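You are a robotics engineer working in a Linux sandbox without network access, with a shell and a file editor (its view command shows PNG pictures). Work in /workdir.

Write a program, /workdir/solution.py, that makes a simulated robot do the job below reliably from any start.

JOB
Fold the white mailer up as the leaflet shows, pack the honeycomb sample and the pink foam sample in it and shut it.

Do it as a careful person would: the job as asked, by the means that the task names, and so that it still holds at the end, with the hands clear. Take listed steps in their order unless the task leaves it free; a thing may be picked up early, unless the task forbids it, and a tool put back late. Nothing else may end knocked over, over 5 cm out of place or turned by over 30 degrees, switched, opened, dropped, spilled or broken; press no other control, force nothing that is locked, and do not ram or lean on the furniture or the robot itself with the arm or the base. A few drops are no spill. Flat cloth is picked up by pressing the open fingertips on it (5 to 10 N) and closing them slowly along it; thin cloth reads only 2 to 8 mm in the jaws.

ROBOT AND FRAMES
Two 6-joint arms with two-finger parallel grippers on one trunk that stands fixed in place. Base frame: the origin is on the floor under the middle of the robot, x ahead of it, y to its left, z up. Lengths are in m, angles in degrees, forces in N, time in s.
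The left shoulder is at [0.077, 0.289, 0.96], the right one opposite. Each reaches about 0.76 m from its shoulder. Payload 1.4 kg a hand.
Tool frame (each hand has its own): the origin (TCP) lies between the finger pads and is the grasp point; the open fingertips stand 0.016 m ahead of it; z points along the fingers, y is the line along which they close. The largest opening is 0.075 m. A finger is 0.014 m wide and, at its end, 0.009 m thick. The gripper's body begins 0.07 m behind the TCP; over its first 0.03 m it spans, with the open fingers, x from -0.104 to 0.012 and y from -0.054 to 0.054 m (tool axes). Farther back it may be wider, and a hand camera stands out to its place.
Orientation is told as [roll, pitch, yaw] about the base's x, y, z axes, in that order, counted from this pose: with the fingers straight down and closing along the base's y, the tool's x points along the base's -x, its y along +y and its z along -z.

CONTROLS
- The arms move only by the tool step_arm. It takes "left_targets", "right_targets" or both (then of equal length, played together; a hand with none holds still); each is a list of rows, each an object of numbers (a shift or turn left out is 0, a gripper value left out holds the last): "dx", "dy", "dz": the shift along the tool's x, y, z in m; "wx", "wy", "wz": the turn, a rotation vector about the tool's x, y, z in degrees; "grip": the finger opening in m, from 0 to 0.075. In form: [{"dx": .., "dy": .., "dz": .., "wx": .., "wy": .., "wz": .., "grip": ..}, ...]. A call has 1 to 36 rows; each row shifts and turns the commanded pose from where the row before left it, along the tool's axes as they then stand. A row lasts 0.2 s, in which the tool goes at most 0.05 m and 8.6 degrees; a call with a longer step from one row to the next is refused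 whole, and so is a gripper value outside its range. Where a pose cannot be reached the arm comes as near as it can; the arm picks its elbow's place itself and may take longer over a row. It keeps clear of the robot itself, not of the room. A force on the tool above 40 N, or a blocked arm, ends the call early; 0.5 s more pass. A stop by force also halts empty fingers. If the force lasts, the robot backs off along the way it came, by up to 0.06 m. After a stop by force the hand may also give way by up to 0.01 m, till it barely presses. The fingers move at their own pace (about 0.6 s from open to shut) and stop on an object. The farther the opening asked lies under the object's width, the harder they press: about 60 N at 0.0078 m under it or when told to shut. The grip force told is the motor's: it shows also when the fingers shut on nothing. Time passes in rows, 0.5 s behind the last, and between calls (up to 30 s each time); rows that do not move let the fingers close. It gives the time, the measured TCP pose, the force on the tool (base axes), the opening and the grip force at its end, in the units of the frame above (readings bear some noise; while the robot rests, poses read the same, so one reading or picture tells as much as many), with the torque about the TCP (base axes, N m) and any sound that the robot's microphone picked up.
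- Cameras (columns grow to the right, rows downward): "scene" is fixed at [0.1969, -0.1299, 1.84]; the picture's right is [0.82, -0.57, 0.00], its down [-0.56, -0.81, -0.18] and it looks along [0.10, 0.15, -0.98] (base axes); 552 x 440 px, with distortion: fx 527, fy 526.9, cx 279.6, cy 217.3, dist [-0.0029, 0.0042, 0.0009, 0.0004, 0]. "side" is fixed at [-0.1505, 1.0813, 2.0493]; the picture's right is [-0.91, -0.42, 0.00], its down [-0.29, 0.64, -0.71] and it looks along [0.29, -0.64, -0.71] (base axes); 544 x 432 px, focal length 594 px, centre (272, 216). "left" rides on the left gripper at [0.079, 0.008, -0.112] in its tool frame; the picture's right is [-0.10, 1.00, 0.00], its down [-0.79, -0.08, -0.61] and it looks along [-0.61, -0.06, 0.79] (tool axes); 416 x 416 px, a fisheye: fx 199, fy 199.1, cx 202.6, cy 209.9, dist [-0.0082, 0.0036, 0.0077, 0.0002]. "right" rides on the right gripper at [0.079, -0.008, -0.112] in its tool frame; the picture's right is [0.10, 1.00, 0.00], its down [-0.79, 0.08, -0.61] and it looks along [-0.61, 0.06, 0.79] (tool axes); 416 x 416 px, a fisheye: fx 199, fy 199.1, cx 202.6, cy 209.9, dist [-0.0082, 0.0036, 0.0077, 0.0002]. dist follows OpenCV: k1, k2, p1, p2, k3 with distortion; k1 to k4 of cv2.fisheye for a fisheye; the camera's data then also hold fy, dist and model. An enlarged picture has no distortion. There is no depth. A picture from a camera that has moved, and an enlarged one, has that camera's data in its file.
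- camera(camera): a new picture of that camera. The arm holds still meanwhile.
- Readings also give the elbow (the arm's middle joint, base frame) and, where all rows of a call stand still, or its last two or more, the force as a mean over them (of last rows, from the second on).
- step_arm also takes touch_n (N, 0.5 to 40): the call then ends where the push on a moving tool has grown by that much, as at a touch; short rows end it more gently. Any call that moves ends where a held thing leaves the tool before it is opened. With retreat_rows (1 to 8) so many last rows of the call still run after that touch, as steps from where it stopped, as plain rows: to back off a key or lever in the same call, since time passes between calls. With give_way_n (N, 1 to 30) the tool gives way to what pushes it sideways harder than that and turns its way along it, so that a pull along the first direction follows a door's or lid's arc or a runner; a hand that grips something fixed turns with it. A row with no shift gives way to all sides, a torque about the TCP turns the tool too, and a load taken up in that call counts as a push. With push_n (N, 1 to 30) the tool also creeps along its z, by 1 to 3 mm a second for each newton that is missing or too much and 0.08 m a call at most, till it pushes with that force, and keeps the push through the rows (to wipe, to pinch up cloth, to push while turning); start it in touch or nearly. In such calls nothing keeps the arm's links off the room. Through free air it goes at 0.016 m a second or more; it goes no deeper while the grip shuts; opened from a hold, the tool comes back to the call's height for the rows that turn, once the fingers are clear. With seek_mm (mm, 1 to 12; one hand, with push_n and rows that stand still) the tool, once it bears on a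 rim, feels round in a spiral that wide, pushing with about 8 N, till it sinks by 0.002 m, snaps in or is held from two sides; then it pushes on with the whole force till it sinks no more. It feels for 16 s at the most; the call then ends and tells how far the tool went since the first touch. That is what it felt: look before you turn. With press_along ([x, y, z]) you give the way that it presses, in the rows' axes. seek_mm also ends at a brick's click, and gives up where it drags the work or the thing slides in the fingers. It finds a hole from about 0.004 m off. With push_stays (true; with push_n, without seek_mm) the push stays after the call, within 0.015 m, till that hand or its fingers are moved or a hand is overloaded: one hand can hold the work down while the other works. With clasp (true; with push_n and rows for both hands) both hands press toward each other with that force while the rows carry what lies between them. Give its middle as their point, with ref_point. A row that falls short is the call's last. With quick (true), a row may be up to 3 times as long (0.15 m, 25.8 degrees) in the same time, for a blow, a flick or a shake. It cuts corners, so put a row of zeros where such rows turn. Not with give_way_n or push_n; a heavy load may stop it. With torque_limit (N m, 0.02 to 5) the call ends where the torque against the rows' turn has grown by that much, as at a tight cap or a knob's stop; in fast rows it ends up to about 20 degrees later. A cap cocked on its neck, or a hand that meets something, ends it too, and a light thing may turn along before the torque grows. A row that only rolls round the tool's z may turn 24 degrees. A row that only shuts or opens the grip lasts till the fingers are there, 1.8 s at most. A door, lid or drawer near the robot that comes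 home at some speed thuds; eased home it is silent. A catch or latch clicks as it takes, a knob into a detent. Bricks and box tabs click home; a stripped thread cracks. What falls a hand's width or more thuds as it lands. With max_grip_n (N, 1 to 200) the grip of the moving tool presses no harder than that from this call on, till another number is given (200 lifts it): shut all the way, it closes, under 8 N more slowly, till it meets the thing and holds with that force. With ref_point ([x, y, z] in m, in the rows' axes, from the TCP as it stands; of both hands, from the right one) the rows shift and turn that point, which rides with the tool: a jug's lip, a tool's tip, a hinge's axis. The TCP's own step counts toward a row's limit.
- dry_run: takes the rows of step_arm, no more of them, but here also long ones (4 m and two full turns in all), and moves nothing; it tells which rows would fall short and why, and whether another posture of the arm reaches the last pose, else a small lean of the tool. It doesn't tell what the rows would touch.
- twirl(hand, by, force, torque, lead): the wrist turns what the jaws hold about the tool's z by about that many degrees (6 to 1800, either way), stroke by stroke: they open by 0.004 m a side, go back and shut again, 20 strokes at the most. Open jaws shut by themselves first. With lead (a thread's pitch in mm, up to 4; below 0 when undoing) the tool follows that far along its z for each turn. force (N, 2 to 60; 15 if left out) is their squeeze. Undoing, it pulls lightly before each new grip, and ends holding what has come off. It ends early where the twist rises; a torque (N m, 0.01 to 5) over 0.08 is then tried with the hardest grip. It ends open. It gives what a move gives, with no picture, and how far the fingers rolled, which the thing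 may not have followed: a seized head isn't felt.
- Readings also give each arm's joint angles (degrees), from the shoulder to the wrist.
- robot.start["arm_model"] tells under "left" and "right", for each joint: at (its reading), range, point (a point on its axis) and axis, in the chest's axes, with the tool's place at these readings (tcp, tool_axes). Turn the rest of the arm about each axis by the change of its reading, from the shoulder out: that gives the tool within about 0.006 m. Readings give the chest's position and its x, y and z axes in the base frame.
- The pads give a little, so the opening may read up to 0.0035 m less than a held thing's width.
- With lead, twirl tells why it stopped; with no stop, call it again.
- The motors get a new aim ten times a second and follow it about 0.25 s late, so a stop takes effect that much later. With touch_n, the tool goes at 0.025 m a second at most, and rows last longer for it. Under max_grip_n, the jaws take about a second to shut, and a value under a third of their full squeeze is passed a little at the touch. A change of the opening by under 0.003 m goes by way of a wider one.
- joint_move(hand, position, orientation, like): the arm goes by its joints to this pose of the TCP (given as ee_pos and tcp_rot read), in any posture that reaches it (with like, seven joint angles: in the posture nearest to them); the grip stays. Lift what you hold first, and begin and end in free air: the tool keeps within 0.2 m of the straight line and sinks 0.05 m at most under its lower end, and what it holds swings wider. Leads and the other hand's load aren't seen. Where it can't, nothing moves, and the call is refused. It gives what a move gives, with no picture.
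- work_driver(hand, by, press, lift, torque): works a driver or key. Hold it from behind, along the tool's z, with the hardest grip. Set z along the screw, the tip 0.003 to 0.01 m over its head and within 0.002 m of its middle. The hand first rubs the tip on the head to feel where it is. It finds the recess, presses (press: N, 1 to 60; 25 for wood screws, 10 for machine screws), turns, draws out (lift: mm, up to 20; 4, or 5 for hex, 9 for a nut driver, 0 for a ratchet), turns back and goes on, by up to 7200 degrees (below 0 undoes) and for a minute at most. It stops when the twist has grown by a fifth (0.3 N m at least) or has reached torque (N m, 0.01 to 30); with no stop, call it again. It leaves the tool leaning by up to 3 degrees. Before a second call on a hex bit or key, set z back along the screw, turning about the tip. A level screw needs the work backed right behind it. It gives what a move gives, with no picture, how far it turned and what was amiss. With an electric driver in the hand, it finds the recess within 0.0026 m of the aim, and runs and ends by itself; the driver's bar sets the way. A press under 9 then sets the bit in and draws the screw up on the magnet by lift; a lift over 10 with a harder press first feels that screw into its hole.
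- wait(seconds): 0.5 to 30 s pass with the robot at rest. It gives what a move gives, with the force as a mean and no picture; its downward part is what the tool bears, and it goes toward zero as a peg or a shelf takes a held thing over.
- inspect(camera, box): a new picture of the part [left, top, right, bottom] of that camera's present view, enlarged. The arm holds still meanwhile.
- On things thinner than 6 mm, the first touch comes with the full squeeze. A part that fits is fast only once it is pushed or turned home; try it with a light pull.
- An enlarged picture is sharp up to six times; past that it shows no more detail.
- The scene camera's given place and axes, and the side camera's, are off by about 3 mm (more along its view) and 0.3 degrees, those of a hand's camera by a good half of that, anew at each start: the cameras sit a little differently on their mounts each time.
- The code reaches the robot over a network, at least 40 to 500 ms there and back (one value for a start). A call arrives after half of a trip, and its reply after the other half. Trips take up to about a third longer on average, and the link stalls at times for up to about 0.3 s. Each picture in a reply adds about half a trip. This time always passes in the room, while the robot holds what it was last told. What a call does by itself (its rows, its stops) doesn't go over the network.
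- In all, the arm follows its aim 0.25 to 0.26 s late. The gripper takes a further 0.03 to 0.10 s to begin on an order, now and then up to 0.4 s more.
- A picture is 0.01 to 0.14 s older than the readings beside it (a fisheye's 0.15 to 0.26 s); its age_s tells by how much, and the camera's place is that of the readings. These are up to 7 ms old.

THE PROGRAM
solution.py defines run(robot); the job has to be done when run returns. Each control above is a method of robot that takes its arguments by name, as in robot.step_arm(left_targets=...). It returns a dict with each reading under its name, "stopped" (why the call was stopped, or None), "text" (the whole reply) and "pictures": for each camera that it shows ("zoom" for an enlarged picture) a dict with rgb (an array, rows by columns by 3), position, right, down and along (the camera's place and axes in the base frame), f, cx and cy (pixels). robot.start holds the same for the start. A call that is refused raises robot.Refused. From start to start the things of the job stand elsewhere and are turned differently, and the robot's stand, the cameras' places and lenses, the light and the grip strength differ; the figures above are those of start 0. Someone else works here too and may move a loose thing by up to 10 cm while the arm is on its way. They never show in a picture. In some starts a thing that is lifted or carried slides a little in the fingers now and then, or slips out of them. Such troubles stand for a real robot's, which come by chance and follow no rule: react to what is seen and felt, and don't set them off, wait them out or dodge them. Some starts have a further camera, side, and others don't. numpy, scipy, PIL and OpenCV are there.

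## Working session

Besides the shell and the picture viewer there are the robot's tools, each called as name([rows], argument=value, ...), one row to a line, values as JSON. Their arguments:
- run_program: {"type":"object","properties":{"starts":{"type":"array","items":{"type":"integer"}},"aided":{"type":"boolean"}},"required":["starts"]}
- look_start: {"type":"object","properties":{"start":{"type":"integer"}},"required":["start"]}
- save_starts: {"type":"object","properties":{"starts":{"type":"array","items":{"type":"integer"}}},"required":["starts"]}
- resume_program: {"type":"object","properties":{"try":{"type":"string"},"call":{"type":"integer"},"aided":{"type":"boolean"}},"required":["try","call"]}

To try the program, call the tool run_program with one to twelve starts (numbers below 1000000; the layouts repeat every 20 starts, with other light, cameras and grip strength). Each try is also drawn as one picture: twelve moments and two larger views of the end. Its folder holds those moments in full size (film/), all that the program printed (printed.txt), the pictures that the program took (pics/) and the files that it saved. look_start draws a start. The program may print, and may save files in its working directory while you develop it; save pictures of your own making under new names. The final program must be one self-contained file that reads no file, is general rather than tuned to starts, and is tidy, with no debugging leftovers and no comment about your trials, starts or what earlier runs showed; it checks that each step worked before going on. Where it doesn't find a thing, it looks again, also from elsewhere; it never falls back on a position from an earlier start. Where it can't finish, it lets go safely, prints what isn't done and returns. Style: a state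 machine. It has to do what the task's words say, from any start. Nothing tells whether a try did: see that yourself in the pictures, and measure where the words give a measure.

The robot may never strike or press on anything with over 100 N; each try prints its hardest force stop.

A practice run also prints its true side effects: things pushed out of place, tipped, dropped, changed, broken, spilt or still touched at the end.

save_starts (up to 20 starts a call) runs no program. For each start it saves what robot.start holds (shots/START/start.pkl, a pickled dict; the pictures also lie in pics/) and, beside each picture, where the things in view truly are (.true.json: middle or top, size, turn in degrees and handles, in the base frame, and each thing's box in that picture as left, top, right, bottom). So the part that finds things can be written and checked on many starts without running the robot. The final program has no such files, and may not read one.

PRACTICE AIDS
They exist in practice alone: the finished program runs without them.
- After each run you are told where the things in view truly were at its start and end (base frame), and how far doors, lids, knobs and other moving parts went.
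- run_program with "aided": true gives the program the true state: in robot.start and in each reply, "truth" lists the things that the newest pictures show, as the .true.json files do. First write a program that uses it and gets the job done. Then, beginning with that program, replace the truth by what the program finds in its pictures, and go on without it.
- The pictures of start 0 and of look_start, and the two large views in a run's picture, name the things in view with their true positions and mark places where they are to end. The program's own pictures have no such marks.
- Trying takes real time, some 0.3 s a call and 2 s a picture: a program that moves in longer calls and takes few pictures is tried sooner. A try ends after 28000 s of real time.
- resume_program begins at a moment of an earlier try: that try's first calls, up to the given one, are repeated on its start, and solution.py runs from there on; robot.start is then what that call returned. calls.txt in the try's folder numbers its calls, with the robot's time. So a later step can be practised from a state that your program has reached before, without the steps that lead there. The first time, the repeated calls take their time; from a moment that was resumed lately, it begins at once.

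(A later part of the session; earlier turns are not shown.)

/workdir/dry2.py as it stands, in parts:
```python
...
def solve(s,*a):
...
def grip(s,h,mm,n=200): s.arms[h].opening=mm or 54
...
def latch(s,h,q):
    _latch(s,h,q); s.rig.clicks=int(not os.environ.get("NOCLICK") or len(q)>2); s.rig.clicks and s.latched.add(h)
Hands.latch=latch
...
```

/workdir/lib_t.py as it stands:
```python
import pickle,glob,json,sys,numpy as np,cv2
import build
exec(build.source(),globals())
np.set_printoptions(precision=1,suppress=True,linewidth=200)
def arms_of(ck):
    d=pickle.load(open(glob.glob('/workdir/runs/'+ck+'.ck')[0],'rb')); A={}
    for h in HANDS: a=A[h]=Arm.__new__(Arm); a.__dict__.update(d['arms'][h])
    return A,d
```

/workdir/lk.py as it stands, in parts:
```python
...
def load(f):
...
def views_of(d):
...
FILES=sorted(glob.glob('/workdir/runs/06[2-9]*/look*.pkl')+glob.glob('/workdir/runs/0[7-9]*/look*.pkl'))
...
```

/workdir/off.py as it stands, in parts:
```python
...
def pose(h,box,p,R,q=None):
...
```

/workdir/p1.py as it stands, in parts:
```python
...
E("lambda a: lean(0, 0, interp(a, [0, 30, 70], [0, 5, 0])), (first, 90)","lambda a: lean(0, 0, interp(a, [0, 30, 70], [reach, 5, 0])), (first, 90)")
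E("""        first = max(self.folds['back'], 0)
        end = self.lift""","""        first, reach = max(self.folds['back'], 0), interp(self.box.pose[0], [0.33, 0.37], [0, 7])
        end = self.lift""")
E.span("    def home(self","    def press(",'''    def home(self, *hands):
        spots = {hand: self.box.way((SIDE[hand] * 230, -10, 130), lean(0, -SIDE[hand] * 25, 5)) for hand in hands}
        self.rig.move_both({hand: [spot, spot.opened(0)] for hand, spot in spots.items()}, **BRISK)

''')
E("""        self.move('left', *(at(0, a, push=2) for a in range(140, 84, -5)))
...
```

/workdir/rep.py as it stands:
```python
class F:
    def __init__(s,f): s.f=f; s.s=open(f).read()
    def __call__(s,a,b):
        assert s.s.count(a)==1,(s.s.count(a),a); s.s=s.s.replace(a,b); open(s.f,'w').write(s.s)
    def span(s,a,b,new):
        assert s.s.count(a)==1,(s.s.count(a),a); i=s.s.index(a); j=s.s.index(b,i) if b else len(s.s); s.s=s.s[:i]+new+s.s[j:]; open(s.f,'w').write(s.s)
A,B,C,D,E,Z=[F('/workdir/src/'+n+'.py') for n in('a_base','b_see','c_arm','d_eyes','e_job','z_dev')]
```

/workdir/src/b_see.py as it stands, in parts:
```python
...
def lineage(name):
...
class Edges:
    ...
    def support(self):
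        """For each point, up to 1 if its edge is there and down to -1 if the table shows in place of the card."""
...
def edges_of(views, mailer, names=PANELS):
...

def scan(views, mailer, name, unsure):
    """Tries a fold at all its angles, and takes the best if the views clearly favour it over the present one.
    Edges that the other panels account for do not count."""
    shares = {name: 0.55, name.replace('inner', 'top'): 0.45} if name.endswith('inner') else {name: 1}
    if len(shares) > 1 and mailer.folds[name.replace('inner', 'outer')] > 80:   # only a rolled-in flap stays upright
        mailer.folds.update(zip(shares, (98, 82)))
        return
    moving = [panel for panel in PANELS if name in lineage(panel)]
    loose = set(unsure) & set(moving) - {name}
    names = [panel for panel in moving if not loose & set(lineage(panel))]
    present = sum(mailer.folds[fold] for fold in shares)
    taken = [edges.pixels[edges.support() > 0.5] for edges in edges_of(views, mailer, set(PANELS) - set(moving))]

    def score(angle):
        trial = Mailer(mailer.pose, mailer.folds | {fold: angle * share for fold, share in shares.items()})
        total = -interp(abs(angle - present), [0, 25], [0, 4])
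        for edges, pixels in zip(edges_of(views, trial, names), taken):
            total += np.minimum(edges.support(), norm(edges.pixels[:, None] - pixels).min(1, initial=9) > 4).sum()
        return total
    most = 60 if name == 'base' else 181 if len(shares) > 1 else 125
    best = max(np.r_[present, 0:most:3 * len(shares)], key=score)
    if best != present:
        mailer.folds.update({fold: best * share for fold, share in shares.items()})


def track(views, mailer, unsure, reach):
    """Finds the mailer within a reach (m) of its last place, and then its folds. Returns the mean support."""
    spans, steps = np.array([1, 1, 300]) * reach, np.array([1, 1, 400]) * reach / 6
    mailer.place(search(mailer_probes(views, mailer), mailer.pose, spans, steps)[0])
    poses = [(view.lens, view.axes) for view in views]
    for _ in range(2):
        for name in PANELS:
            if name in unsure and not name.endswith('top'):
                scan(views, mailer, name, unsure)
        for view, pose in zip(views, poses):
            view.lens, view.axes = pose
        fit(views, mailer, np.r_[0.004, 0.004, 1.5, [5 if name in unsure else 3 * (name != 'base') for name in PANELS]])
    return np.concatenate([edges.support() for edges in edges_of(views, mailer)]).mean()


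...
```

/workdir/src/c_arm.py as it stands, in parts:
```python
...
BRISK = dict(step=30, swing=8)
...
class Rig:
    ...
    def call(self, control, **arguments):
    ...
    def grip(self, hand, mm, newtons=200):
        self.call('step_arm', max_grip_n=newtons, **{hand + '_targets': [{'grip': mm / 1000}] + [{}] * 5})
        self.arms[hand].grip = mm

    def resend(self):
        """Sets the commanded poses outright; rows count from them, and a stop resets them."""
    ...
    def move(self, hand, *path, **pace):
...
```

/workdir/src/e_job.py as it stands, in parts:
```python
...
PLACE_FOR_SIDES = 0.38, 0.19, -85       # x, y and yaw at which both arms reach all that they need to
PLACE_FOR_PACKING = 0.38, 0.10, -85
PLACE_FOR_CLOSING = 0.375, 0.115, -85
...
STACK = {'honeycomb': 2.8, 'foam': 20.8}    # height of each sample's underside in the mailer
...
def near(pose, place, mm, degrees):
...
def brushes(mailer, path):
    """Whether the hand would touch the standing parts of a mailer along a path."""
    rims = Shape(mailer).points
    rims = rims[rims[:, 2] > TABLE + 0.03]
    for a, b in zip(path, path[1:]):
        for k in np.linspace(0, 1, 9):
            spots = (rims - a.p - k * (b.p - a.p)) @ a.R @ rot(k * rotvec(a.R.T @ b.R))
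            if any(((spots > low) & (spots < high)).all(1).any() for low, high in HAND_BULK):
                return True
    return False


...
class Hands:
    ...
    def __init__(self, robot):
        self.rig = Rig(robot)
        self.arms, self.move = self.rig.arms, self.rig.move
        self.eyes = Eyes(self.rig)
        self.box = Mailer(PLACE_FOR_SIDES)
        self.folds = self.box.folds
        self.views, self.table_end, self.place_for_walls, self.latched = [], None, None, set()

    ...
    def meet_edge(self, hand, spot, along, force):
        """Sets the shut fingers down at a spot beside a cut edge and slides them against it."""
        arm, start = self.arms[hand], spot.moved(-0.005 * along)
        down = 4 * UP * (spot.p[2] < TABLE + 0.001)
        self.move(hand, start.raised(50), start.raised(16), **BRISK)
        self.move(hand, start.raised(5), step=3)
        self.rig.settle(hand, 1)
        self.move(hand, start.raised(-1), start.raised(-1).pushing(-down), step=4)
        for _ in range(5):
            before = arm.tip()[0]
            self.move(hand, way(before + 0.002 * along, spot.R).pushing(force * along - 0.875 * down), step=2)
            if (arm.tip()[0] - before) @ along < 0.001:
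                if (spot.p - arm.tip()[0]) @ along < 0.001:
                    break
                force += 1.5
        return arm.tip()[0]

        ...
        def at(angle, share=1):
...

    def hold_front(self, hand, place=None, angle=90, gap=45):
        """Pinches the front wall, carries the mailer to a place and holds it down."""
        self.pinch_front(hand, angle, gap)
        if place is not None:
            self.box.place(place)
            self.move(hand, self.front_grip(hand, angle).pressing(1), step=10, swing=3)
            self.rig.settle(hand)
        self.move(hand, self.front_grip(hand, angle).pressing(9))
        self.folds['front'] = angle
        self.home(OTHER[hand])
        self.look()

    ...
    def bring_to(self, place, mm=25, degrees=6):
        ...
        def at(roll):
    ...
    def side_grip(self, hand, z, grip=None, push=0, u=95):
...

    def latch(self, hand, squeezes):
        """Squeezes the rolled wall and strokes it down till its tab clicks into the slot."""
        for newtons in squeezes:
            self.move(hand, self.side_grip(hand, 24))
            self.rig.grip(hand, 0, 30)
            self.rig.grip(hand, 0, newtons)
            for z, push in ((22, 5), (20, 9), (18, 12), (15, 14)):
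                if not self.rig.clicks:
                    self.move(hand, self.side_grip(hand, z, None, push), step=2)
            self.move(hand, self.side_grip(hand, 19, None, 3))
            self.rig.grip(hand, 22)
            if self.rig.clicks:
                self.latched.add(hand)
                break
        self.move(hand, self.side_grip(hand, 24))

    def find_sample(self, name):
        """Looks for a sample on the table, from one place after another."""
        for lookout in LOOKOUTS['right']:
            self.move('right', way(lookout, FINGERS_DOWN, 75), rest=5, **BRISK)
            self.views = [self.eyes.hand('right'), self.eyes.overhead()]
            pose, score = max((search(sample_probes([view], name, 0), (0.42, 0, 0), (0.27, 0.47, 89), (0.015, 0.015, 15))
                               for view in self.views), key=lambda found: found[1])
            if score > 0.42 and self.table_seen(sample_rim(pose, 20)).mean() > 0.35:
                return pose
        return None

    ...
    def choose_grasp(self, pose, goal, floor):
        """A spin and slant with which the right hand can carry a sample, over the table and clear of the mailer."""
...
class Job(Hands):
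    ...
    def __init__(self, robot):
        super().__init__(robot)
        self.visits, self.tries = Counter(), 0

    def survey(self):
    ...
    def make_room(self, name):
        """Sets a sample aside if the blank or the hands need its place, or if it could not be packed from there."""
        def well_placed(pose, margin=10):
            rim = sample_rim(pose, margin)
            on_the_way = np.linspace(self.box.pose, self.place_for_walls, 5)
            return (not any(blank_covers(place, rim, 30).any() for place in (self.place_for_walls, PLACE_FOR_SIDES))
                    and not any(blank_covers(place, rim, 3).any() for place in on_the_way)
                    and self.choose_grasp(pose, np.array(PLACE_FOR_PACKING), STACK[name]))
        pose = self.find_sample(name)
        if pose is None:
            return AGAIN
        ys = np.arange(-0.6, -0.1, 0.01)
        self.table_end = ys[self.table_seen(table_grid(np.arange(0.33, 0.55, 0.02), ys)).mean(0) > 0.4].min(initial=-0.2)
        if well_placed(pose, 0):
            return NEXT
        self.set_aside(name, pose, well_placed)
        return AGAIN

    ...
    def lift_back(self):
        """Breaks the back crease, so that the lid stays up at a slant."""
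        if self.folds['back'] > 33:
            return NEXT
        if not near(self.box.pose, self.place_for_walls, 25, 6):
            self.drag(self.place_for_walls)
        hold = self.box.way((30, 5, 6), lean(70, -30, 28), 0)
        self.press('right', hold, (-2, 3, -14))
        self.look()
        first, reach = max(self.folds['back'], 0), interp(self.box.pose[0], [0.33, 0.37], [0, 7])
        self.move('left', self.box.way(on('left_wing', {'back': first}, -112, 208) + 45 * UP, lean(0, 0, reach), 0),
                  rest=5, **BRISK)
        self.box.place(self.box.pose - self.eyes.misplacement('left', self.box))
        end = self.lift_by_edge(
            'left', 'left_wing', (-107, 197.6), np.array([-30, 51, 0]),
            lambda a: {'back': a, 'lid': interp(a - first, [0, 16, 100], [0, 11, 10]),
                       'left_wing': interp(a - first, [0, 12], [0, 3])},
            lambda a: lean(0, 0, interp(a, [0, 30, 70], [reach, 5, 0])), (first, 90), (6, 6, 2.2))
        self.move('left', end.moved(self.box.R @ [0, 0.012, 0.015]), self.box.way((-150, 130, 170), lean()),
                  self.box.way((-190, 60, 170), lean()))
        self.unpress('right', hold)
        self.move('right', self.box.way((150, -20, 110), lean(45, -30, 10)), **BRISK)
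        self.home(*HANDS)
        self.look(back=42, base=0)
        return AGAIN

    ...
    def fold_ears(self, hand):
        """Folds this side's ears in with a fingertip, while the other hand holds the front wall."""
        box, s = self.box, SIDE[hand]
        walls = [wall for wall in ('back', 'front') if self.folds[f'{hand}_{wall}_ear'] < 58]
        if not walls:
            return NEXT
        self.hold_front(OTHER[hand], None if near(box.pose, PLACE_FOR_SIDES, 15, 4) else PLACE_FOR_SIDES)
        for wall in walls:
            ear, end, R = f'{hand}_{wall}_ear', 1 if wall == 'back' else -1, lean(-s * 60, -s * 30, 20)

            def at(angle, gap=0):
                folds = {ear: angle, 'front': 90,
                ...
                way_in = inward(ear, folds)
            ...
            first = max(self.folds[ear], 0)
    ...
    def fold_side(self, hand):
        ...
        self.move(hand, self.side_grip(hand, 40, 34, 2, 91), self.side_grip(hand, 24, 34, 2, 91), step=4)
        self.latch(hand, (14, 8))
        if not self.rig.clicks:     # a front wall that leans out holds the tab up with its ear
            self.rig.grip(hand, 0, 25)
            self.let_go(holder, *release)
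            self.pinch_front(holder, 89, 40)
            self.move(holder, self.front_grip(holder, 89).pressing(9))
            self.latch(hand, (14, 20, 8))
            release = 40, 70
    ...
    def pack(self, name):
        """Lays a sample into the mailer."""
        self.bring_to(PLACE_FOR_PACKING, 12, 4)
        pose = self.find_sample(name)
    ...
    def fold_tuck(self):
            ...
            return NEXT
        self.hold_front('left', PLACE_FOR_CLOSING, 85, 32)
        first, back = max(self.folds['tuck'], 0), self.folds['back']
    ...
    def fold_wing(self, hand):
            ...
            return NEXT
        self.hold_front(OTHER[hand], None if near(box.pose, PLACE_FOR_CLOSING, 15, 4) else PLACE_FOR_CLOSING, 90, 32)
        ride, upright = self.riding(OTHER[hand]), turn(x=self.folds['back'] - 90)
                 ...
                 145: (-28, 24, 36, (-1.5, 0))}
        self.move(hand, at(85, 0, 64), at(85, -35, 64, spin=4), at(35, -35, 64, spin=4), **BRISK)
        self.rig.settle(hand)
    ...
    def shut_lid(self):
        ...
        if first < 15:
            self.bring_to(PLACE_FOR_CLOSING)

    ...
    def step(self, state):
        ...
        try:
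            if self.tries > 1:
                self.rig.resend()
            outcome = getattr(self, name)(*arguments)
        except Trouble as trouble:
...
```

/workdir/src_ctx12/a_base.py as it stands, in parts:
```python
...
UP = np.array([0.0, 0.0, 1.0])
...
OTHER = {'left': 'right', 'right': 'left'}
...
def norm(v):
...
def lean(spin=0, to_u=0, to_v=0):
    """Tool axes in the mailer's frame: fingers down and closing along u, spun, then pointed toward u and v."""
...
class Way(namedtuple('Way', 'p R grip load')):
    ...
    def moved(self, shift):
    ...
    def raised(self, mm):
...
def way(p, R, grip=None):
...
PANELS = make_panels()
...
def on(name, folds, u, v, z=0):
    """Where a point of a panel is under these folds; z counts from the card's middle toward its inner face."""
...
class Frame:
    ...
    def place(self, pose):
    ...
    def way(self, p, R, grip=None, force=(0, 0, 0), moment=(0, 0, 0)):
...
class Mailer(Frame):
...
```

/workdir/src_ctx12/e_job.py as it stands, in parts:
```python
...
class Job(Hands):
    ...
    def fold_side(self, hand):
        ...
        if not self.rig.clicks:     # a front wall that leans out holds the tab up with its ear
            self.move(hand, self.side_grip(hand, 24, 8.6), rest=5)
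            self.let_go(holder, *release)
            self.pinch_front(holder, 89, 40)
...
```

View /workdir/runs/067_start11/film.png

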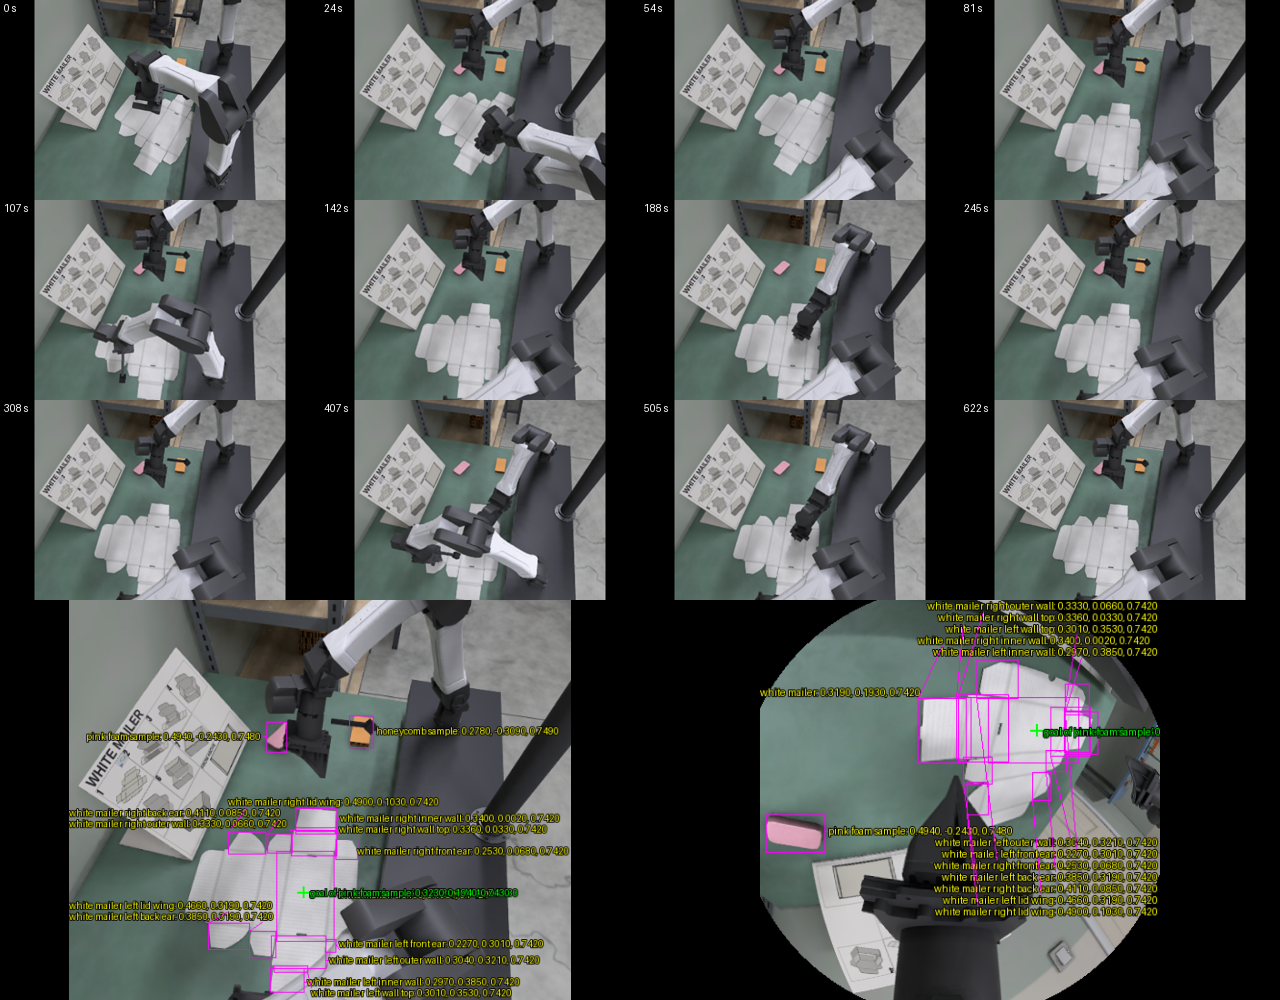

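```bash
cd /workdir && cat > /tmp/q.py <<'EOF'
from lib_t import *
for s in (11,9,10,13,5,12,2):
    f=sorted(glob.glob(f'runs/067_start{s}/*_lift_back.ck'),key=lambda f:int(f.split('/')[-1].split('_')[0]))
    A,d=arms_of(f[0][5:-3]); a=A['left']; box=Mailer(*d['box']); reach=interp(box.pose[0],[.33,.37],[0,7])
    print(s,box.pose.round(3).tolist(),np.degrees(a.errors[:6]),a.errors[12:15]*1e3,np.degrees(a.errors[15:]))
    for z in (46,0):
        w=box.way((-112,208,z),lean(0,0,reach)); q,m=a.solve(w.p,w.R); print('    ',np.degrees(q),round(m*1e3,1))
print(np.degrees(a.limits))
EOF
PYTHONPATH=.:$PYTHONPATH python /tmp/q.py; for s in 2 9 11 12 13 5 7 10 14 15 16 17; do echo -n "$s: "; sed -n '/=====.*lift_back/,/=====.*tip_blank/p' runs/067_start$s/log.txt | grep -m1 -B1 -A1 "   fit" | cut -c1-60 | tr '\n' ' '; echo; done; ls runs/067_start11/pics | sed -n '28,44p' | tr '\n' ' '
```

```text
11 [0.316, 0.182, -83.679] [-0.  -0.7  0.9 -8.6 -0.3  4. ] [-27.6   3.1   2.2] [-0.4 -0.7  0. ]
     [-2.  70.9 35.  82.1 90.7  0.4] 0.4
     [-2.  74.3 38.6 75.4 90.7  0.3] 0.0
9 [0.3, 0.177, -80.4] [-0.1  0.4  0.5  1.6 -1.  -0.5] [ 5.   3.  -2.8] [ 0.1 -1.3  0. ]
     [-3.2 52.  70.2 56.1 91.   6.8] 0.0
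     [-3.2 56.4 73.1 48.8 91.   6.9] 0.0
10 [0.291, 0.178, -80.865] [-0.  -0.2 -0.4  0.2  0.5  1.9] [-1.6  3.9 -2.6] [-0.  -0.4  0. ]
     [-2.9 51.3 71.5 57.3 89.5  4.3] 0.0
     [-2.9 55.7 74.3 50.1 89.5  4.3] 0.0
13 [0.305, 0.181, -79.946] [ 0.1  0.6 -0.6  0.5  0.6 -0.9] [ 2.8  1.5 -2.7] [-0.1 -1.1 -0. ]
     [-4.2 53.2 68.  58.7 89.6  6.8] 0.0
     [-4.2 57.5 71.  51.4 89.6  6.8] 0.0
5 [0.314, 0.183, -81.19] [-0.4  0.7 -0.3  3.6 -0.8 -2.6] [ 8.6  1.5 -5.4] [-0.3 -1.3  0.1]
     [-3.2 54.8 64.4 57.4 91.2  7.7] 0.0
     [-3.2 58.8 67.6 50.2 91.2  7.7] 0.0
12 [0.355, 0.184, -83.111] [-0.1  1.1 -0.2 -0.5 -1.8  2.3] [-2.   1.9 -2.2] [ 0.1 -1.7  0. ]
     [-2.3 67.6 39.7 69.  92.   2.2] 0.0
     [-2.3 70.2 45.  61.  92.   2.2] 0.0
2 [0.352, 0.179, -80.739] [ 0.4 -0.1  0.3 -3.2  1.6 -1.8] [-8.6 -0.3  0.5] [-0.3 -0.7 -0.1]
     [-3.5 67.6 40.  71.4 89.1  7.9] 0.0
     [-3.5 70.4 44.9 63.6 89.1  7.9] 0.0
[[-148.  -88.    2.  -88.    2. -118.]
 [ 173.  118.  175.   88.  178.  118.]]
2: 99 lift_back l[-112 215 48] e[0 7 0] r1 f0 g0.2/41  | [-0.3     fit 87 101 meet_edge l[-113 205 10] e[-1 -3 -6] r1 f0 g0.2/40  | [0 
9: 154 lift_back l[-109 207 46] e[3 -1 -1] r1 f0 g0.0/46  | [-0    fit 99 156 meet_edge l[-113 205 10] e[-1 -3 -6] r1 f0 g0.0/45  | [1 
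11: 99 lift_back l[-110 198 26] e[2 -11 -21] r4 f0 g0.2/45  | [-    fit 1 101 meet_edge l[-112 206 10] e[0 -3 -6] r1 f0 g0.2/45  | [-0 
12: 128 lift_back l[-110 207 45] e[1 -1 -1] r0 f0 g0.0/0  | [-0.    fit 94 130 meet_edge l[-112 206 11] e[0 -2 -5] r1 f0 g0.0/0  | [0.9 
13: 99 lift_back l[-109 208 48] e[3 0 -1] r0 f0 g0.0/41  | [-0.7    fit 102 101 meet_edge l[-111 204 13] e[2 -4 -3] r0 f0 g0.0/40  | [1. 
5: 88 lift_back l[-109 207 45] e[3 -1 -1] r0 f0 g0.1/36  | [-0.    fit 99 90 meet_edge l[-111 206 12] e[2 -2 -4] r1 f0 g0.1/36  | [1.8 
7: 99 lift_back l[-111 208 50] e[1 0 1] r0 f0 g0.0/42  | [-0.6     fit 99 101 meet_edge l[-112 205 14] e[0 -3 -2] r1 f0 g0.0/42  | [1. 
10: 116 lift_back l[-112 207 45] e[0 -1 -2] r0 f0 g0.0/37  | [0.    fit 97 118 meet_edge l[-114 205 13] e[-2 -3 -3] r1 f0 g0.0/37  | [0 
14: 102 lift_back l[-110 208 48] e[2 0 0] r0 f0 g0.0/42  | [-0.5    fit 95 104 meet_edge l[-112 206 13] e[0 -2 -3] r0 f0 g0.0/41  | [0. 
15: 88 lift_back l[-110 208 46] e[2 0 -1] r0 f0 g0.0/40  | [-0.3    fit 96 90 meet_edge l[-113 202 10] e[0 -6 -6] r1 f0 g0.0/39  | [1.4 
16: 111 lift_back l[-111 209 47] e[1 1 1] r0 f0 g0.3/39  | [0.1     fit 96 113 meet_edge l[-112 206 12] e[1 -2 -4] r1 f0 g0.3/39  | [1. 
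17: 111 lift_back l[-109 208 48] e[3 1 0] r0 f0 g0.0/43  | [-0.8    fit 98 113 meet_edge l[-112 207 12] e[1 -1 -4] r1 f0 g0.0/43  | [0. 
029_right.png 032_right.json 032_right.png 034_zoom.json 034_zoom.png 037_right.json 037_right.png 038_scene.json 038_scene.png 040_right.json 040_right.png 041_scene.json 041_scene.png 050_left.json 050_left.png 051_right.json 051_right.png 
```

```bash
cd /workdir && cat ev0.py lk.py | head -60; ls runs | awk -F_ '{print $1}' | uniq -c | tail -12 | tr '\n' ' '
```

```text
from lk import *
import time
from multiprocessing import Pool
cv2.setNumThreads(1)
MODE=sys.argv[1]; SEL=sys.argv[2:] 
EXP={'fold_side':None}
def expected(d):
    s,*h=d['state'].split(); h=h[0] if h else ''; u=d['unsure']
    return d['prior'][1]
def one(f):
    d=load(f); V=views_of(d); m=Mailer(*d['prior']); t0=time.time(); uns=d['unsure']
    if MODE=='fail':   # expectation of the next step on this picture
        L=[g for g in FILES if g.split('/')[-2]==f.split('/')[-2] and g>f]; nx=next((n for n in map(load,L) if n['unsure']),None)
        if not nx: return
        uns=nx['unsure']; m=Mailer(*d['truth'][:2]); m.folds.update({k:nx['prior'][1][k] for k in uns})
    if MODE=='moved':
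        r=np.random.RandomState(int(f[-8:-4])); a=r.rand()*6.28; m.place(m.pose+[.1*np.cos(a),.1*np.sin(a),r.uniform(-20,20)])
    q=track(V,m,uns,.024); q0=q
    if q<.3:
        V=views_of(d); m=Mailer(m.pose if 0 else d['prior'][0] if MODE!='moved' else m.pose,d['prior'][1]); q=track(V,m,uns,.15)
    e=(m.pose-d['truth'][0])*[1e3,1e3,1]
    return d['f'],d['state'],d['where'],e,{k:m.folds[k]-a for k,a in d['truth'][1].items()},(q0,q),time.time()-t0,uns,d['truth'][1]
if __name__=='__main__':
    R=[r for r in Pool(2).map(one,[f for f in FILES if not SEL or any(s in f for s in SEL)],1) if r]
    E=np.array([r[3] for r in R]); print(np.median(np.abs(E),0),np.abs(E).max(0),np.mean([r[6] for r in R]),np.percentile([r[5][1] for r in R],[0,2,10,50]).round(2).tolist(),np.percentile([r[5][0] for r in R],[0,50,90,100]).round(2).tolist())
    for r in R:
        if norm(r[3][:2])>2.5 or abs(r[3][2])>1 or max(abs(a)-6*(k[-3:] in('top','ner')) for k,a in r[4].items())>6 or r[5][1]<.35: print(r[0][2:].replace('look','').replace('.pkl',''),r[1],r[2],r[3],' '.join(f'{tiny(k)}{"*"*(k in r[7])}={r[8][k]:.0f}{a:+.0f}' for k,a in r[4].items() if abs(a)>4+6*(k[-3:] in('top','ner'))),np.round(r[5],2).tolist())
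from lib_t import *
def load(f):
    d=pickle.load(open(f,'rb')); d['f']=f.split('runs/')[-1]; return d
def views_of(d):
    return [View(p|{'rgb':cv2.imdecode(p['rgb'],1)},l.copy(),a.copy(),db) for p,l,a,db in d['views']]
def tiny(k): return ''.join(x[0] for x in k.split('_')).upper() if '_' in k else k[:2]
def fstr(F): return ' '.join(f'{tiny(k)}={a:.0f}' for k,a in F.items() if abs(a)>1.5)
FILES=sorted(glob.glob('/workdir/runs/06[2-9]*/look*.pkl')+glob.glob('/workdir/runs/0[7-9]*/look*.pkl'))
if __name__=='__main__':
    for f in FILES:
        if sys.argv[1] in f:
            d=load(f); print(d['f'][-8:-4],d['state'],d['where'],'|',' '.join(map(tiny,d['unsure'])),'|',(d['prior'][0]-d['truth'][0])*[1e3,1e3,1],fstr({k:(a-d['prior'][1][k])*(abs(a-d['prior'][1][k])>3) for k,a in d['truth'][1].items()}))
      1 056       1 057       1 058       1 059       1 060       3 061       4 062       6 063      12 064       1 065       1 066      12 067 
```

```bash
cd /workdir && cat > /tmp/p.py <<'EOF'
from rep import *
B.span("def scan(views, mailer, name, unsure):","def track(",'''def settings(name):
    """The angles at which a fold may be found. A side flap's three folds go together, and it stands only if rolled in."""
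    if not name.endswith('outer'):
        return [{name: angle} for angle in range(0, 60 if name == 'base' else 125, 3)]
    folds = [name.replace('outer', part) for part in ('outer', 'top', 'inner')]
    loose = [(outer, top, inner) for top, inner in ((1, 0), (18, 22), (36, 62), (53, 62)) for outer in range(0, 70, 3)]
    return [dict(zip(folds, angles)) for angles in [*loose, (90, 82, 98)]]


def scan(views, mailer, name, unsure):
    """Tries a fold at all its angles, and takes the best if the views clearly favour it over the present one.
    Edges that the other panels account for do not count."""
    choices = settings(name)
    present = {fold: mailer.folds[fold] for fold in choices[0]}
    moving = [panel for panel in PANELS if name in lineage(panel)]
    loose = set(unsure) & set(moving) - set(present)
    names = [panel for panel in moving if not loose & set(lineage(panel))]
    taken = [edges.pixels[edges.support() > 0.5] for edges in edges_of(views, mailer, set(PANELS) - set(moving))]

    def score(choice):
        total = -interp(abs(choice[name] - present[name]), [0, 25], [0, 4])
        for edges, pixels in zip(edges_of(views, Mailer(mailer.pose, mailer.folds | choice), names), taken):
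            total += np.minimum(edges.support(), norm(edges.pixels[:, None] - pixels).min(1, initial=9) > 4).sum()
        return total
    mailer.folds.update(max([present, *choices], key=score))


''')
B("if name in unsure and not name.endswith('top'):","if name in unsure and not name.endswith(('top', 'inner')):")
EOF
PYTHONPATH=.:$PYTHONPATH python /tmp/p.py
cat > ev5.py <<'EOF'
from lk import *
import time
from multiprocessing import Pool
cv2.setNumThreads(1)
def one(f):
    d=load(f); o=[k for k in d['unsure'] if k.endswith('outer')]
    if not o or not d['truth'] or not d['views']: return
    o=o[0]; ks=[o.replace('outer',p) for p in('outer','top','inner')]
    V=views_of(d)[:3]; m=Mailer(*d['prior']); t0=time.time(); q=track(V,m,d['unsure'],.024)
    return d['f'],d['where'],np.array([d['truth'][1][k] for k in ks]),np.array([m.folds[k] for k in ks]),(m.pose-d['truth'][0])*[1e3,1e3,1],q,time.time()-t0
if __name__=='__main__':
    R=[r for r in Pool(2).map(one,[f for f in FILES if any(s in f for s in sys.argv[1:])],1) if r]
    print(len(R),sum(r[2][0]>80 for r in R),'standing',np.mean([r[6] for r in R]))
    for r in R:
        if abs(r[2][0]-r[3][0])>7 or abs(r[2][1:].sum()-r[3][1:].sum())>25 or norm(r[4][:2])>4: print(r[0][:-4],r[1],r[2].round(),r[3].round(),r[4],round(r[5],2))
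EOF
time OMP_NUM_THREADS=1 python ev5.py /064 /067
```

```text
Still running in the background as job /tmp/bash_jobs.1000/5120afb6b753 (pid 5366).
```

```bash
cd /workdir && cat > /tmp/p.py <<'EOF'
from rep import *
E.span('''    def latch(self, hand, squeezes):''','''
    def find_sample''','''    def latch(self, hand, gaps):
        """Squeezes the rolled wall flat, then strokes it down with a light grip till its tab clicks into the slot."""
        self.move(hand, self.side_grip(hand, 24))
        self.move(hand, self.side_grip(hand, 24, 4), rest=6)
        for gap in gaps:
            self.move(hand, self.side_grip(hand, 24, 15), rest=3)
            self.move(hand, self.side_grip(hand, 24, gap), rest=4)
            for z, push in ((22, 5), (20, 9), (18, 12), (15, 14)):
                if not self.rig.clicks:
                    self.move(hand, self.side_grip(hand, z, None, push), step=2)
            self.move(hand, self.side_grip(hand, 19, None, 3))
            if self.rig.clicks:
                self.latched.add(hand)
                break
        self.move(hand, self.side_grip(hand, 20, 22), rest=3)
        self.move(hand, self.side_grip(hand, 24))
''')
E("self.latch(hand, (14, 8))","self.latch(hand, (8.1, 8.7, 7.5))")
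E("self.latch(hand, (14, 20, 8))","self.latch(hand, (8.4, 7.7, 9))")
E("            self.rig.grip(hand, 0, 25)\n","            self.move(hand, self.side_grip(hand, 24, 8.6), rest=5)\n")
C('''        self.call('step_arm', max_grip_n=newtons, **{hand + '_targets': [{'grip': mm / 1000}] + [{}] * 5})
''','''        reply = self.call('step_arm', max_grip_n=newtons, **{hand + '_targets': [{'grip': mm / 1000}] + [{}] * 5})
        if reply['stopped'] or 'out of reach' in reply['text']:
            self.resend()
''')
E('''            if self.tries > 1:
                self.rig.resend()
''','''            self.rig.resend()
''')
# lift_back
E.span('''        first, reach = max(self.folds['back'], 0)''','''        self.box.place(self.box.pose - self.eyes''','''        first = max(self.folds['back'], 0)
        for reach in (0, 3, 6, 8):      # the fingers lean outward, so that the elbow stays bent
            over = self.box.way(on('left_wing', {'back': first}, -112, 208) + 30 * UP, lean(0, 0, reach), 0)
            if self.arms['left'].solve(over.p, over.R)[0][2] > np.radians(50):
                break
        self.move('left', over.raised(25), **BRISK)
        self.move('left', over, step=8, rest=6)
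''')
E("arm, start = self.arms[hand], spot.moved(-0.005 * along)","arm, start = self.arms[hand], spot.moved(-along * (0.005 if self.tries < 2 else 0.011))")
E("        self.visits, self.tries = Counter(), 0\n","        self.visits = Counter()\n")
E("self.views, self.table_end, self.place_for_walls, self.latched = [], None, None, set()","self.views, self.latched, self.tries = [], set(), 0\n        self.table_end = self.place_for_walls = self.place_for_packing = self.place_for_closing = None")
E('''.mean(0) > 0.4].min(initial=-0.2)
''','''.mean(0) > 0.4].min(initial=-0.2)
        room = np.clip(self.table_end + 0.31, 0, 0.045)     # for the right forearm, if the table ends near
        self.place_for_packing = np.add(PLACE_FOR_PACKING, [0, room / 2, 0])
        self.place_for_closing = np.add(PLACE_FOR_CLOSING, [0, room, 0])
''')
E("self.choose_grasp(pose, np.array(PLACE_FOR_PACKING), STACK[name])","self.choose_grasp(pose, self.place_for_packing, STACK[name])")
E("self.bring_to(PLACE_FOR_PACKING, 12, 4)","self.bring_to(self.place_for_packing, 12, 4)")
E("self.hold_front('left', PLACE_FOR_CLOSING, 85, 32)","self.hold_front('left', self.place_for_closing, 85, 32)")
E("self.hold_front(OTHER[hand], None if near(box.pose, PLACE_FOR_CLOSING, 15, 4) else PLACE_FOR_CLOSING, 90, 32)","self.hold_front(OTHER[hand], self.place_for_closing, 90, 32)")
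E("self.bring_to(PLACE_FOR_CLOSING)","self.bring_to(self.place_for_closing)")
E("self.hold_front(OTHER[hand], None if near(box.pose, PLACE_FOR_SIDES, 15, 4) else PLACE_FOR_SIDES)","self.hold_front(OTHER[hand], PLACE_FOR_SIDES)")
E("def hold_front(self, hand, place=None, angle=90, gap=45):","def hold_front(self, hand, place, angle=90, gap=45):")
E("        if place is not None:\n","        if not near(self.box.pose, place, 12, 4):\n")
E("at(85, 0, 64), at(85, -35, 64, spin=4), at(35, -35, 64, spin=4), **BRISK)","at(75, 0, 64), at(75, -35, 64, spin=4), at(35, -35, 64, spin=4), **BRISK)")
EOF
PYTHONPATH=.:$PYTHONPATH python /tmp/p.py; cat /tmp/bash_jobs.1000/5120afb6b753/stdout
```

```text
134 63 standing 8.643644213676453
064_start2/look0298 lift_side_flap [90. 87. 92.] [89. 82. 98.] [ 7.8  2.7 -0.1] 0.29
064_start2/look0346 lift_side_flap [89. 90. 90.] [70. 34. 60.] [ 8.4  0.5 -0.3] 0.27
064_start4/look0376 lift_side_flap [ 90.  70. 106.] [84. 82. 98.] [3.8 2.9 0.8] 0.32
067_start15/look0577 fold_side [51. 53. 61.] [27. 37. 66.] [-1.8 32.9 -0.1] 0.3
067_start15/look0595 recover [51. 53. 61.] [26. 49. 60.] [-0.9 27.8  0. ] 0.32
067_start15/look0613 recover [50. 53. 61.] [25. 49. 60.] [-0.2 28.3 -0.2] 0.3
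067_start15/look0631 recover [50. 53. 61.] [22. 46. 62.] [-0.7 30.   0. ] 0.31
067_start15/look0649 recover [49. 53. 61.] [21. 46. 63.] [-0.4 30.2 -0.1] 0.3
067_start15/look0667 recover [49. 53. 61.] [20. 45. 62.] [ 0.6 31.3 -0.2] 0.25
067_start15/look0685 recover [49. 53. 61.] [18. 49. 60.] [ 0.4 31.8 -0.2] 0.26
```

```bash
cd /workdir && cat > /tmp/p.py <<'EOF'
from rep import *
E("                self.latched.add(hand)\n","")
E("(hand in self.latched or self.tries > 3)","(self.rig.clicks or self.tries > 5)")
E("self.rig.clicks, release = 0, (50, 110)","release = (50, 110)")
E("            self.latched.discard(hand)\n","            self.rig.clicks = 0\n")
E("self.views, self.latched, self.tries = [], set(), 0","self.views, self.tries = [], 0")
EOF
PYTHONPATH=.:$PYTHONPATH python /tmp/p.py; sed -i 's/; s.rig.clicks and s.latched.add(h)//; s/or len(q)>2)/or q[0]>8.2)/' dry2.py; RACK=25 OMP_NUM_THREADS=1 python dry2.py 9 2>&1 | sed -n '/^lift_back/,/^tip_bl/p;/^fold_side left/,$p' | cut -c1-150; python build.py dev
```

```text
lift_back
tip_blank
fold_side left
fold_side right
pack honeycomb
  home 989 /4  RACK.wrist=19@[ 415 -261 1104] RACK.fore=15@[ 350 -265 1144]  
   carry honeycomb [ 320. -140. -180.] [385.  100.4 -85. ] (0, 20)
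  carry 1255 /15  r.wrist/tuck=5@14  
check_packed honeycomb
  home 989 /10  RACK.wrist=19@[ 415 -261 1104] RACK.fore=15@[ 350 -265 1144]  
pack foam
   carry foam [520. -80. -90.] [385.  100.4 -85. ] (0, 30)
check_packed foam
  home 989 /10  RACK.wrist=19@[ 415 -261 1104] RACK.fore=15@[ 350 -265 1144]  
fold_tuck
  fold_tuck 1570 /10  RACK.fore=4@[ 348 -276 1140] RACK.wrist=18@[ 482 -262 1083]  
  let_go 1091 /3  RACK.wrist=20@[ 391 -260  933] RACK.fore=21@[ 342 -261 1044]  
  home 989 /9  RACK.wrist=10@[ 408 -270 1042] RACK.fore=10@[ 352 -270 1101]  
fold_wing right
  fold_wing 1600 /17  RACK.wrist=8@[ 417 -272 1027] RACK.fore=1@[ 351 -279 1068]  
  follow 777 /5  RACK.fore=23@[ 338 -260 1095]  
  follow 777 /3  r.body/right_wing=5@2  
  fold_wing 1603 /1  r.body/right_wing=5@0  
  fold_wing 1605 /19  r.body/right_wing=5@0  
  fold_wing 1606 /1  RACK.wrist=12@[ 421 -268  989] RACK.fore=9@[ 349 -271 1081]  
  home 989 /14  RACK.wrist=7@[ 391 -273 1017] RACK.fore=11@[ 346 -270 1083]  
fold_wing left
shut_lid
  shut_lid 1637 /10  RACK.fore=24@[ 343 -257 1122]  
  home 989 /13  RACK.fore=24@[ 342 -257 1123]  
```

run_program(starts=[11,29,30,33,34,35,36,38,20,24,26,28], aided=true)

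```text
start 11: the program ran to its end; ended at 1587 s after 742 calls; force stops 0; side effects: none; picture: runs/068_start11/film.png
truly, at the start (base frame, m): white mailer middle [0.275, 0.092, 0.741], turned -108.0 degrees; honeycomb sample middle [0.278, -0.309, 0.749], turned -87.0 degrees; white mailer inside top [0.279, 0.091, 0.743], turned -108.0 degrees; pink foam sample middle [0.494, -0.243, 0.748], turned 66.0 degrees; white mailer back wall middle [0.352, 0.068, 0.741], turned to -0.0 degrees (shut 90.0, open 0.0); white mailer front wall middle [0.198, 0.117, 0.741], turned to 0.0 degrees (shut 90.0, open 0.0); white mailer left back ear middle [0.387, 0.18, 0.741], turned to 0.0 degrees (shut 90.0, open 0.0); white mailer left outer wall middle [0.314, 0.214, 0.741], turned to -0.0 degrees (shut 90.0, open 0.0); white mailer lid middle [0.428, 0.043, 0.741], turned to -0.0 degrees (shut 90.0, open 0.0); white mailer right back ear middle [0.315, -0.044, 0.741], turned to 0.0 degrees (shut 90.0, open 0.0); white mailer right outer wall middle [0.236, -0.03, 0.741], turned to -0.0 degrees (shut 90.0, open 0.0); white mailer left wall top middle [0.324, 0.245, 0.741], turned to -0.0 degrees (shut 90.0, open 0.0); white mailer left front ear middle [0.235, 0.228, 0.741], turned to -0.0 degrees (shut 90.0, open 0.0); white mailer left lid wing middle [0.461, 0.147, 0.741], turned to 0.0 degrees (shut 90.0, open 0.0); white mailer right front ear middle [0.164, 0.004, 0.741], turned to -0.0 degrees (shut 90.0, open 0.0); white mailer right lid wing middle [0.395, -0.06, 0.741], turned to 0.0 degrees (shut 90.0, open 0.0)
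truly, at the end (base frame, m): white mailer middle [0.382, 0.115, 0.741], turned -87.0 degrees; honeycomb sample middle [0.385, 0.12, 0.752], turned -87.0 degrees; white mailer inside top [0.386, 0.115, 0.743], turned -87.0 degrees; pink foam sample middle [0.386, 0.122, 0.769], turned 92.0 degrees; white mailer right wall top middle [0.388, 0.02, 0.801], turned to 80.7 degrees (shut 90.0, open 0.0); white mailer left wall top middle [0.377, 0.21, 0.801], turned to 80.2 degrees (shut 90.0, open 0.0); white mailer right outer wall middle [0.388, 0.017, 0.771], turned to 89.6 degrees (shut 90.0, open 0.0); white mailer right front ear middle [0.358, 0.018, 0.77], turned to 89.4 degrees (shut 90.0, open 0.0); white mailer left outer wall middle [0.377, 0.213, 0.771], turned to 89.6 degrees (shut 90.0, open 0.0); white mailer right inner wall middle [0.387, 0.024, 0.773], turned to 98.5 degrees (shut 90.0, open 0.0); white mailer right lid wing middle [0.391, 0.029, 0.778], turned to 90.5 degrees (shut 90.0, open 0.0); white mailer left front ear middle [0.348, 0.208, 0.77], turned to 89.4 degrees (shut 90.0, open 0.0); white mailer left inner wall middle [0.377, 0.206, 0.773], turned to 99.0 degrees (shut 90.0, open 0.0); white mailer left lid wing middle [0.381, 0.201, 0.778], turned to 93.1 degrees (shut 90.0, open 0.0); white mailer left back ear middle [0.407, 0.212, 0.77], turned to 89.4 degrees (shut 90.0, open 0.0); white mailer lid middle [0.386, 0.115, 0.799], turned to 93.2 degrees (shut 90.0, open 0.0)
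truly, parts that move: white mailer back wall turns from 90 (shut) to 0 (open) degrees: -0 at the start, -0 to 138.2 on the way, 88.2 at the end; white mailer front wall turns from 90 (shut) to 0 (open) degrees: 0 at the start, 0 to 140.3 on the way, 89.2 at the end; white mailer left back ear turns from 90 (shut) to 0 (open) degrees: 0 at the start, -1.2 to 148 on the way, 89.4 at the end; white mailer left outer wall turns from 90 (shut) to 0 (open) degrees: -0 at the start, -0.1 to 90.2 on the way, 89.6 at the end; white mailer lid turns from 90 (shut) to 0 (open) degrees: -0 at the start, -3.8 to 94.5 on the way, 93.2 at the end; white mailer right back ear turns from 90 (shut) to 0 (open) degrees: 0 at the start, -5.2 to 137.6 on the way, 89.4 at the end; white mailer right outer wall turns from 90 (shut) to 0 (open) degrees: -0 at the start, -0.1 to 90.2 on the way, 89.6 at the end; white mailer left wall top turns from 90 (shut) to 0 (open) degrees: -0 at the start, -0 to 95.3 on the way, 80.2 at the end
fold_back: the mailer is not to be seen
fold_back: the mailer is not to be seen
END None {'place_blank': 3, 'fold_back': 5}

start 29: the program ran to its end; ended at 1478 s after 688 calls; force stops 0; side effects: none; picture: runs/068_start29/film.png
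truly, at the start (base frame, m): white mailer middle [0.285, 0.219, 0.741], turned -82.0 degrees; honeycomb sample middle [0.294, -0.116, 0.749], turned 53.0 degrees; white mailer inside top [0.289, 0.219, 0.743], turned -82.0 degrees; pink foam sample middle [0.484, 0.035, 0.748], turned 161.0 degrees; white mailer back wall middle [0.365, 0.231, 0.741], turned to -0.0 degrees (shut 90.0, open 0.0); white mailer left back ear middle [0.346, 0.346, 0.741], turned to 0.0 degrees (shut 90.0, open 0.0); white mailer left outer wall middle [0.266, 0.345, 0.741], turned to -0.0 degrees (shut 90.0, open 0.0); white mailer front wall middle [0.205, 0.207, 0.741], turned to 0.0 degrees (shut 90.0, open 0.0); glue pot middle [0.546, -0.5, 1.009], turned 90.0 degrees; white mailer lid middle [0.444, 0.242, 0.741], turned to -0.0 degrees (shut 90.0, open 0.0); white mailer left wall top middle [0.261, 0.378, 0.741], turned to -0.0 degrees (shut 90.0, open 0.0); white mailer left front ear middle [0.189, 0.323, 0.741], turned to -0.0 degrees (shut 90.0, open 0.0); white mailer right back ear middle [0.381, 0.114, 0.741], turned to 0.0 degrees (shut 90.0, open 0.0); white mailer right outer wall middle [0.304, 0.092, 0.741], turned to -0.0 degrees (shut 90.0, open 0.0); white mailer left lid wing middle [0.428, 0.349, 0.741], turned to 0.0 degrees (shut 90.0, open 0.0); white mailer left inner wall middle [0.257, 0.409, 0.741], turned to -0.0 degrees (shut 90.0, open 0.0)
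truly, at the end (base frame, m): white mailer middle [0.385, 0.162, 0.741], turned -85.0 degrees; honeycomb sample middle [0.386, 0.167, 0.752], turned 95.0 degrees; pink foam sample middle [0.387, 0.172, 0.769], turned -84.0 degrees; white mailer left wall top middle [0.377, 0.257, 0.801], turned to 81.4 degrees (shut 90.0, open 0.0); white mailer right wall top middle [0.393, 0.067, 0.801], turned to 81.9 degrees (shut 90.0, open 0.0); white mailer left outer wall middle [0.377, 0.26, 0.771], turned to 89.6 degrees (shut 90.0, open 0.0); white mailer right outer wall middle [0.394, 0.064, 0.771], turned to 89.6 degrees (shut 90.0, open 0.0); white mailer left front ear middle [0.348, 0.254, 0.77], turned to 89.4 degrees (shut 90.0, open 0.0); white mailer left inner wall middle [0.377, 0.253, 0.773], turned to 97.8 degrees (shut 90.0, open 0.0); white mailer left lid wing middle [0.379, 0.247, 0.777], turned to 96.3 degrees (shut 90.0, open 0.0); white mailer left back ear middle [0.405, 0.259, 0.769], turned to 89.5 degrees (shut 90.0, open 0.0); white mailer right inner wall middle [0.393, 0.071, 0.773], turned to 97.4 degrees (shut 90.0, open 0.0); white mailer right lid wing middle [0.394, 0.078, 0.777], turned to 95.4 degrees (shut 90.0, open 0.0); white mailer lid middle [0.386, 0.162, 0.798], turned to 91.7 degrees (shut 90.0, open 0.0); white mailer tuck flap middle [0.337, 0.158, 0.77], turned to 87.9 degrees (shut 90.0, open 0.0); white mailer front wall middle [0.333, 0.158, 0.771], turned to 89.2 degrees (shut 90.0, open 0.0)
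truly, parts that move: white mailer back wall turns from 90 (shut) to 0 (open) degrees: -0 at the start, -0 to 138.2 on the way, 90.9 at the end; white mailer left back ear turns from 90 (shut) to 0 (open) degrees: 0 at the start, -1.1 to 139.6 on the way, 89.5 at the end; white mailer left outer wall turns from 90 (shut) to 0 (open) degrees: -0 at the start, -0 to 90.1 on the way, 89.6 at the end; white mailer front wall turns from 90 (shut) to 0 (open) degrees: 0 at the start, 0 to 146.6 on the way, 89.2 at the end; white mailer lid turns from 90 (shut) to 0 (open) degrees: -0 at the start, -4 to 91.8 on the way, 91.7 at the end; white mailer left wall top turns from 90 (shut) to 0 (open) degrees: -0 at the start, -0 to 99.3 on the way, 81.4 at the end; white mailer left front ear turns from 90 (shut) to 0 (open) degrees: -0 at the start, -23.8 to 147.8 on the way, 89.4 at the end; white mailer right back ear turns from 90 (shut) to 0 (open) degrees: 0 at the start, -5.3 to 142 on the way, 89.5 at the end
END None {'make_room foam': 3}

start 30: the program ran to its end; ended at 1475 s after 658 calls; force stops 0; side effects: none; picture: runs/068_start30/film.png
truly, at the start (base frame, m): white mailer middle [0.341, 0.286, 0.741], turned -58.0 degrees; honeycomb sample middle [0.454, -0.172, 0.749], turned 14.0 degrees; white mailer inside top [0.344, 0.288, 0.743], turned -58.0 degrees; pink foam sample middle [0.319, -0.073, 0.748], turned -7.0 degrees; white mailer front wall middle [0.273, 0.243, 0.741], turned to 0.0 degrees (shut 90.0, open 0.0); white mailer right front ear middle [0.336, 0.144, 0.741], turned to -0.0 degrees (shut 90.0, open 0.0); white mailer left front ear middle [0.211, 0.343, 0.741], turned to -0.0 degrees (shut 90.0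, open 0.0); white mailer right outer wall middle [0.409, 0.177, 0.741], turned to -0.0 degrees (shut 90.0, open 0.0); white mailer back wall middle [0.41, 0.329, 0.741], turned to -0.0 degrees (shut 90.0, open 0.0); white mailer left outer wall middle [0.273, 0.394, 0.741], turned to -0.0 degrees (shut 90.0, open 0.0); white mailer right inner wall middle [0.444, 0.123, 0.741], turned to -0.0 degrees (shut 90.0, open 0.0); white mailer right wall top middle [0.427, 0.15, 0.741], turned to -0.0 degrees (shut 90.0, open 0.0); white mailer right back ear middle [0.471, 0.229, 0.741], turned to 0.0 degrees (shut 90.0, open 0.0); white mailer left wall top middle [0.255, 0.422, 0.741], turned to -0.0 degrees (shut 90.0, open 0.0); white mailer left back ear middle [0.346, 0.428, 0.741], turned to 0.0 degrees (shut 90.0, open 0.0); white mailer left inner wall middle [0.238, 0.449, 0.741], turned to -0.0 degrees (shut 90.0, open 0.0)
truly, at the end (base frame, m): white mailer middle [0.391, 0.156, 0.741], turned -86.0 degrees; honeycomb sample middle [0.395, 0.164, 0.752], turned 97.0 degrees; white mailer inside top [0.395, 0.156, 0.743], turned -86.0 degrees; pink foam sample middle [0.395, 0.168, 0.769], turned 96.0 degrees; white mailer left wall top middle [0.384, 0.251, 0.801], turned to 81.8 degrees (shut 90.0, open 0.0); white mailer right wall top middle [0.398, 0.061, 0.801], turned to 81.4 degrees (shut 90.0, open 0.0); white mailer left outer wall middle [0.384, 0.254, 0.771], turned to 89.6 degrees (shut 90.0, open 0.0); white mailer right outer wall middle [0.398, 0.057, 0.771], turned to 89.6 degrees (shut 90.0, open 0.0); white mailer right front ear middle [0.369, 0.059, 0.77], turned to 89.4 degrees (shut 90.0, open 0.0); white mailer left front ear middle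 [0.355, 0.248, 0.77], turned to 89.4 degrees (shut 90.0, open 0.0); white mailer left inner wall middle [0.385, 0.247, 0.773], turned to 97.4 degrees (shut 90.0, open 0.0); white mailer right inner wall middle [0.398, 0.065, 0.773], turned to 97.8 degrees (shut 90.0, open 0.0); white mailer left back ear middle [0.413, 0.253, 0.769], turned to 89.5 degrees (shut 90.0, open 0.0); white mailer left lid wing middle [0.387, 0.24, 0.777], turned to 96.2 degrees (shut 90.0, open 0.0); white mailer right lid wing middle [0.399, 0.071, 0.777], turned to 96.4 degrees (shut 90.0, open 0.0); white mailer right back ear middle [0.427, 0.063, 0.769], turned to 89.5 degrees (shut 90.0, open 0.0)
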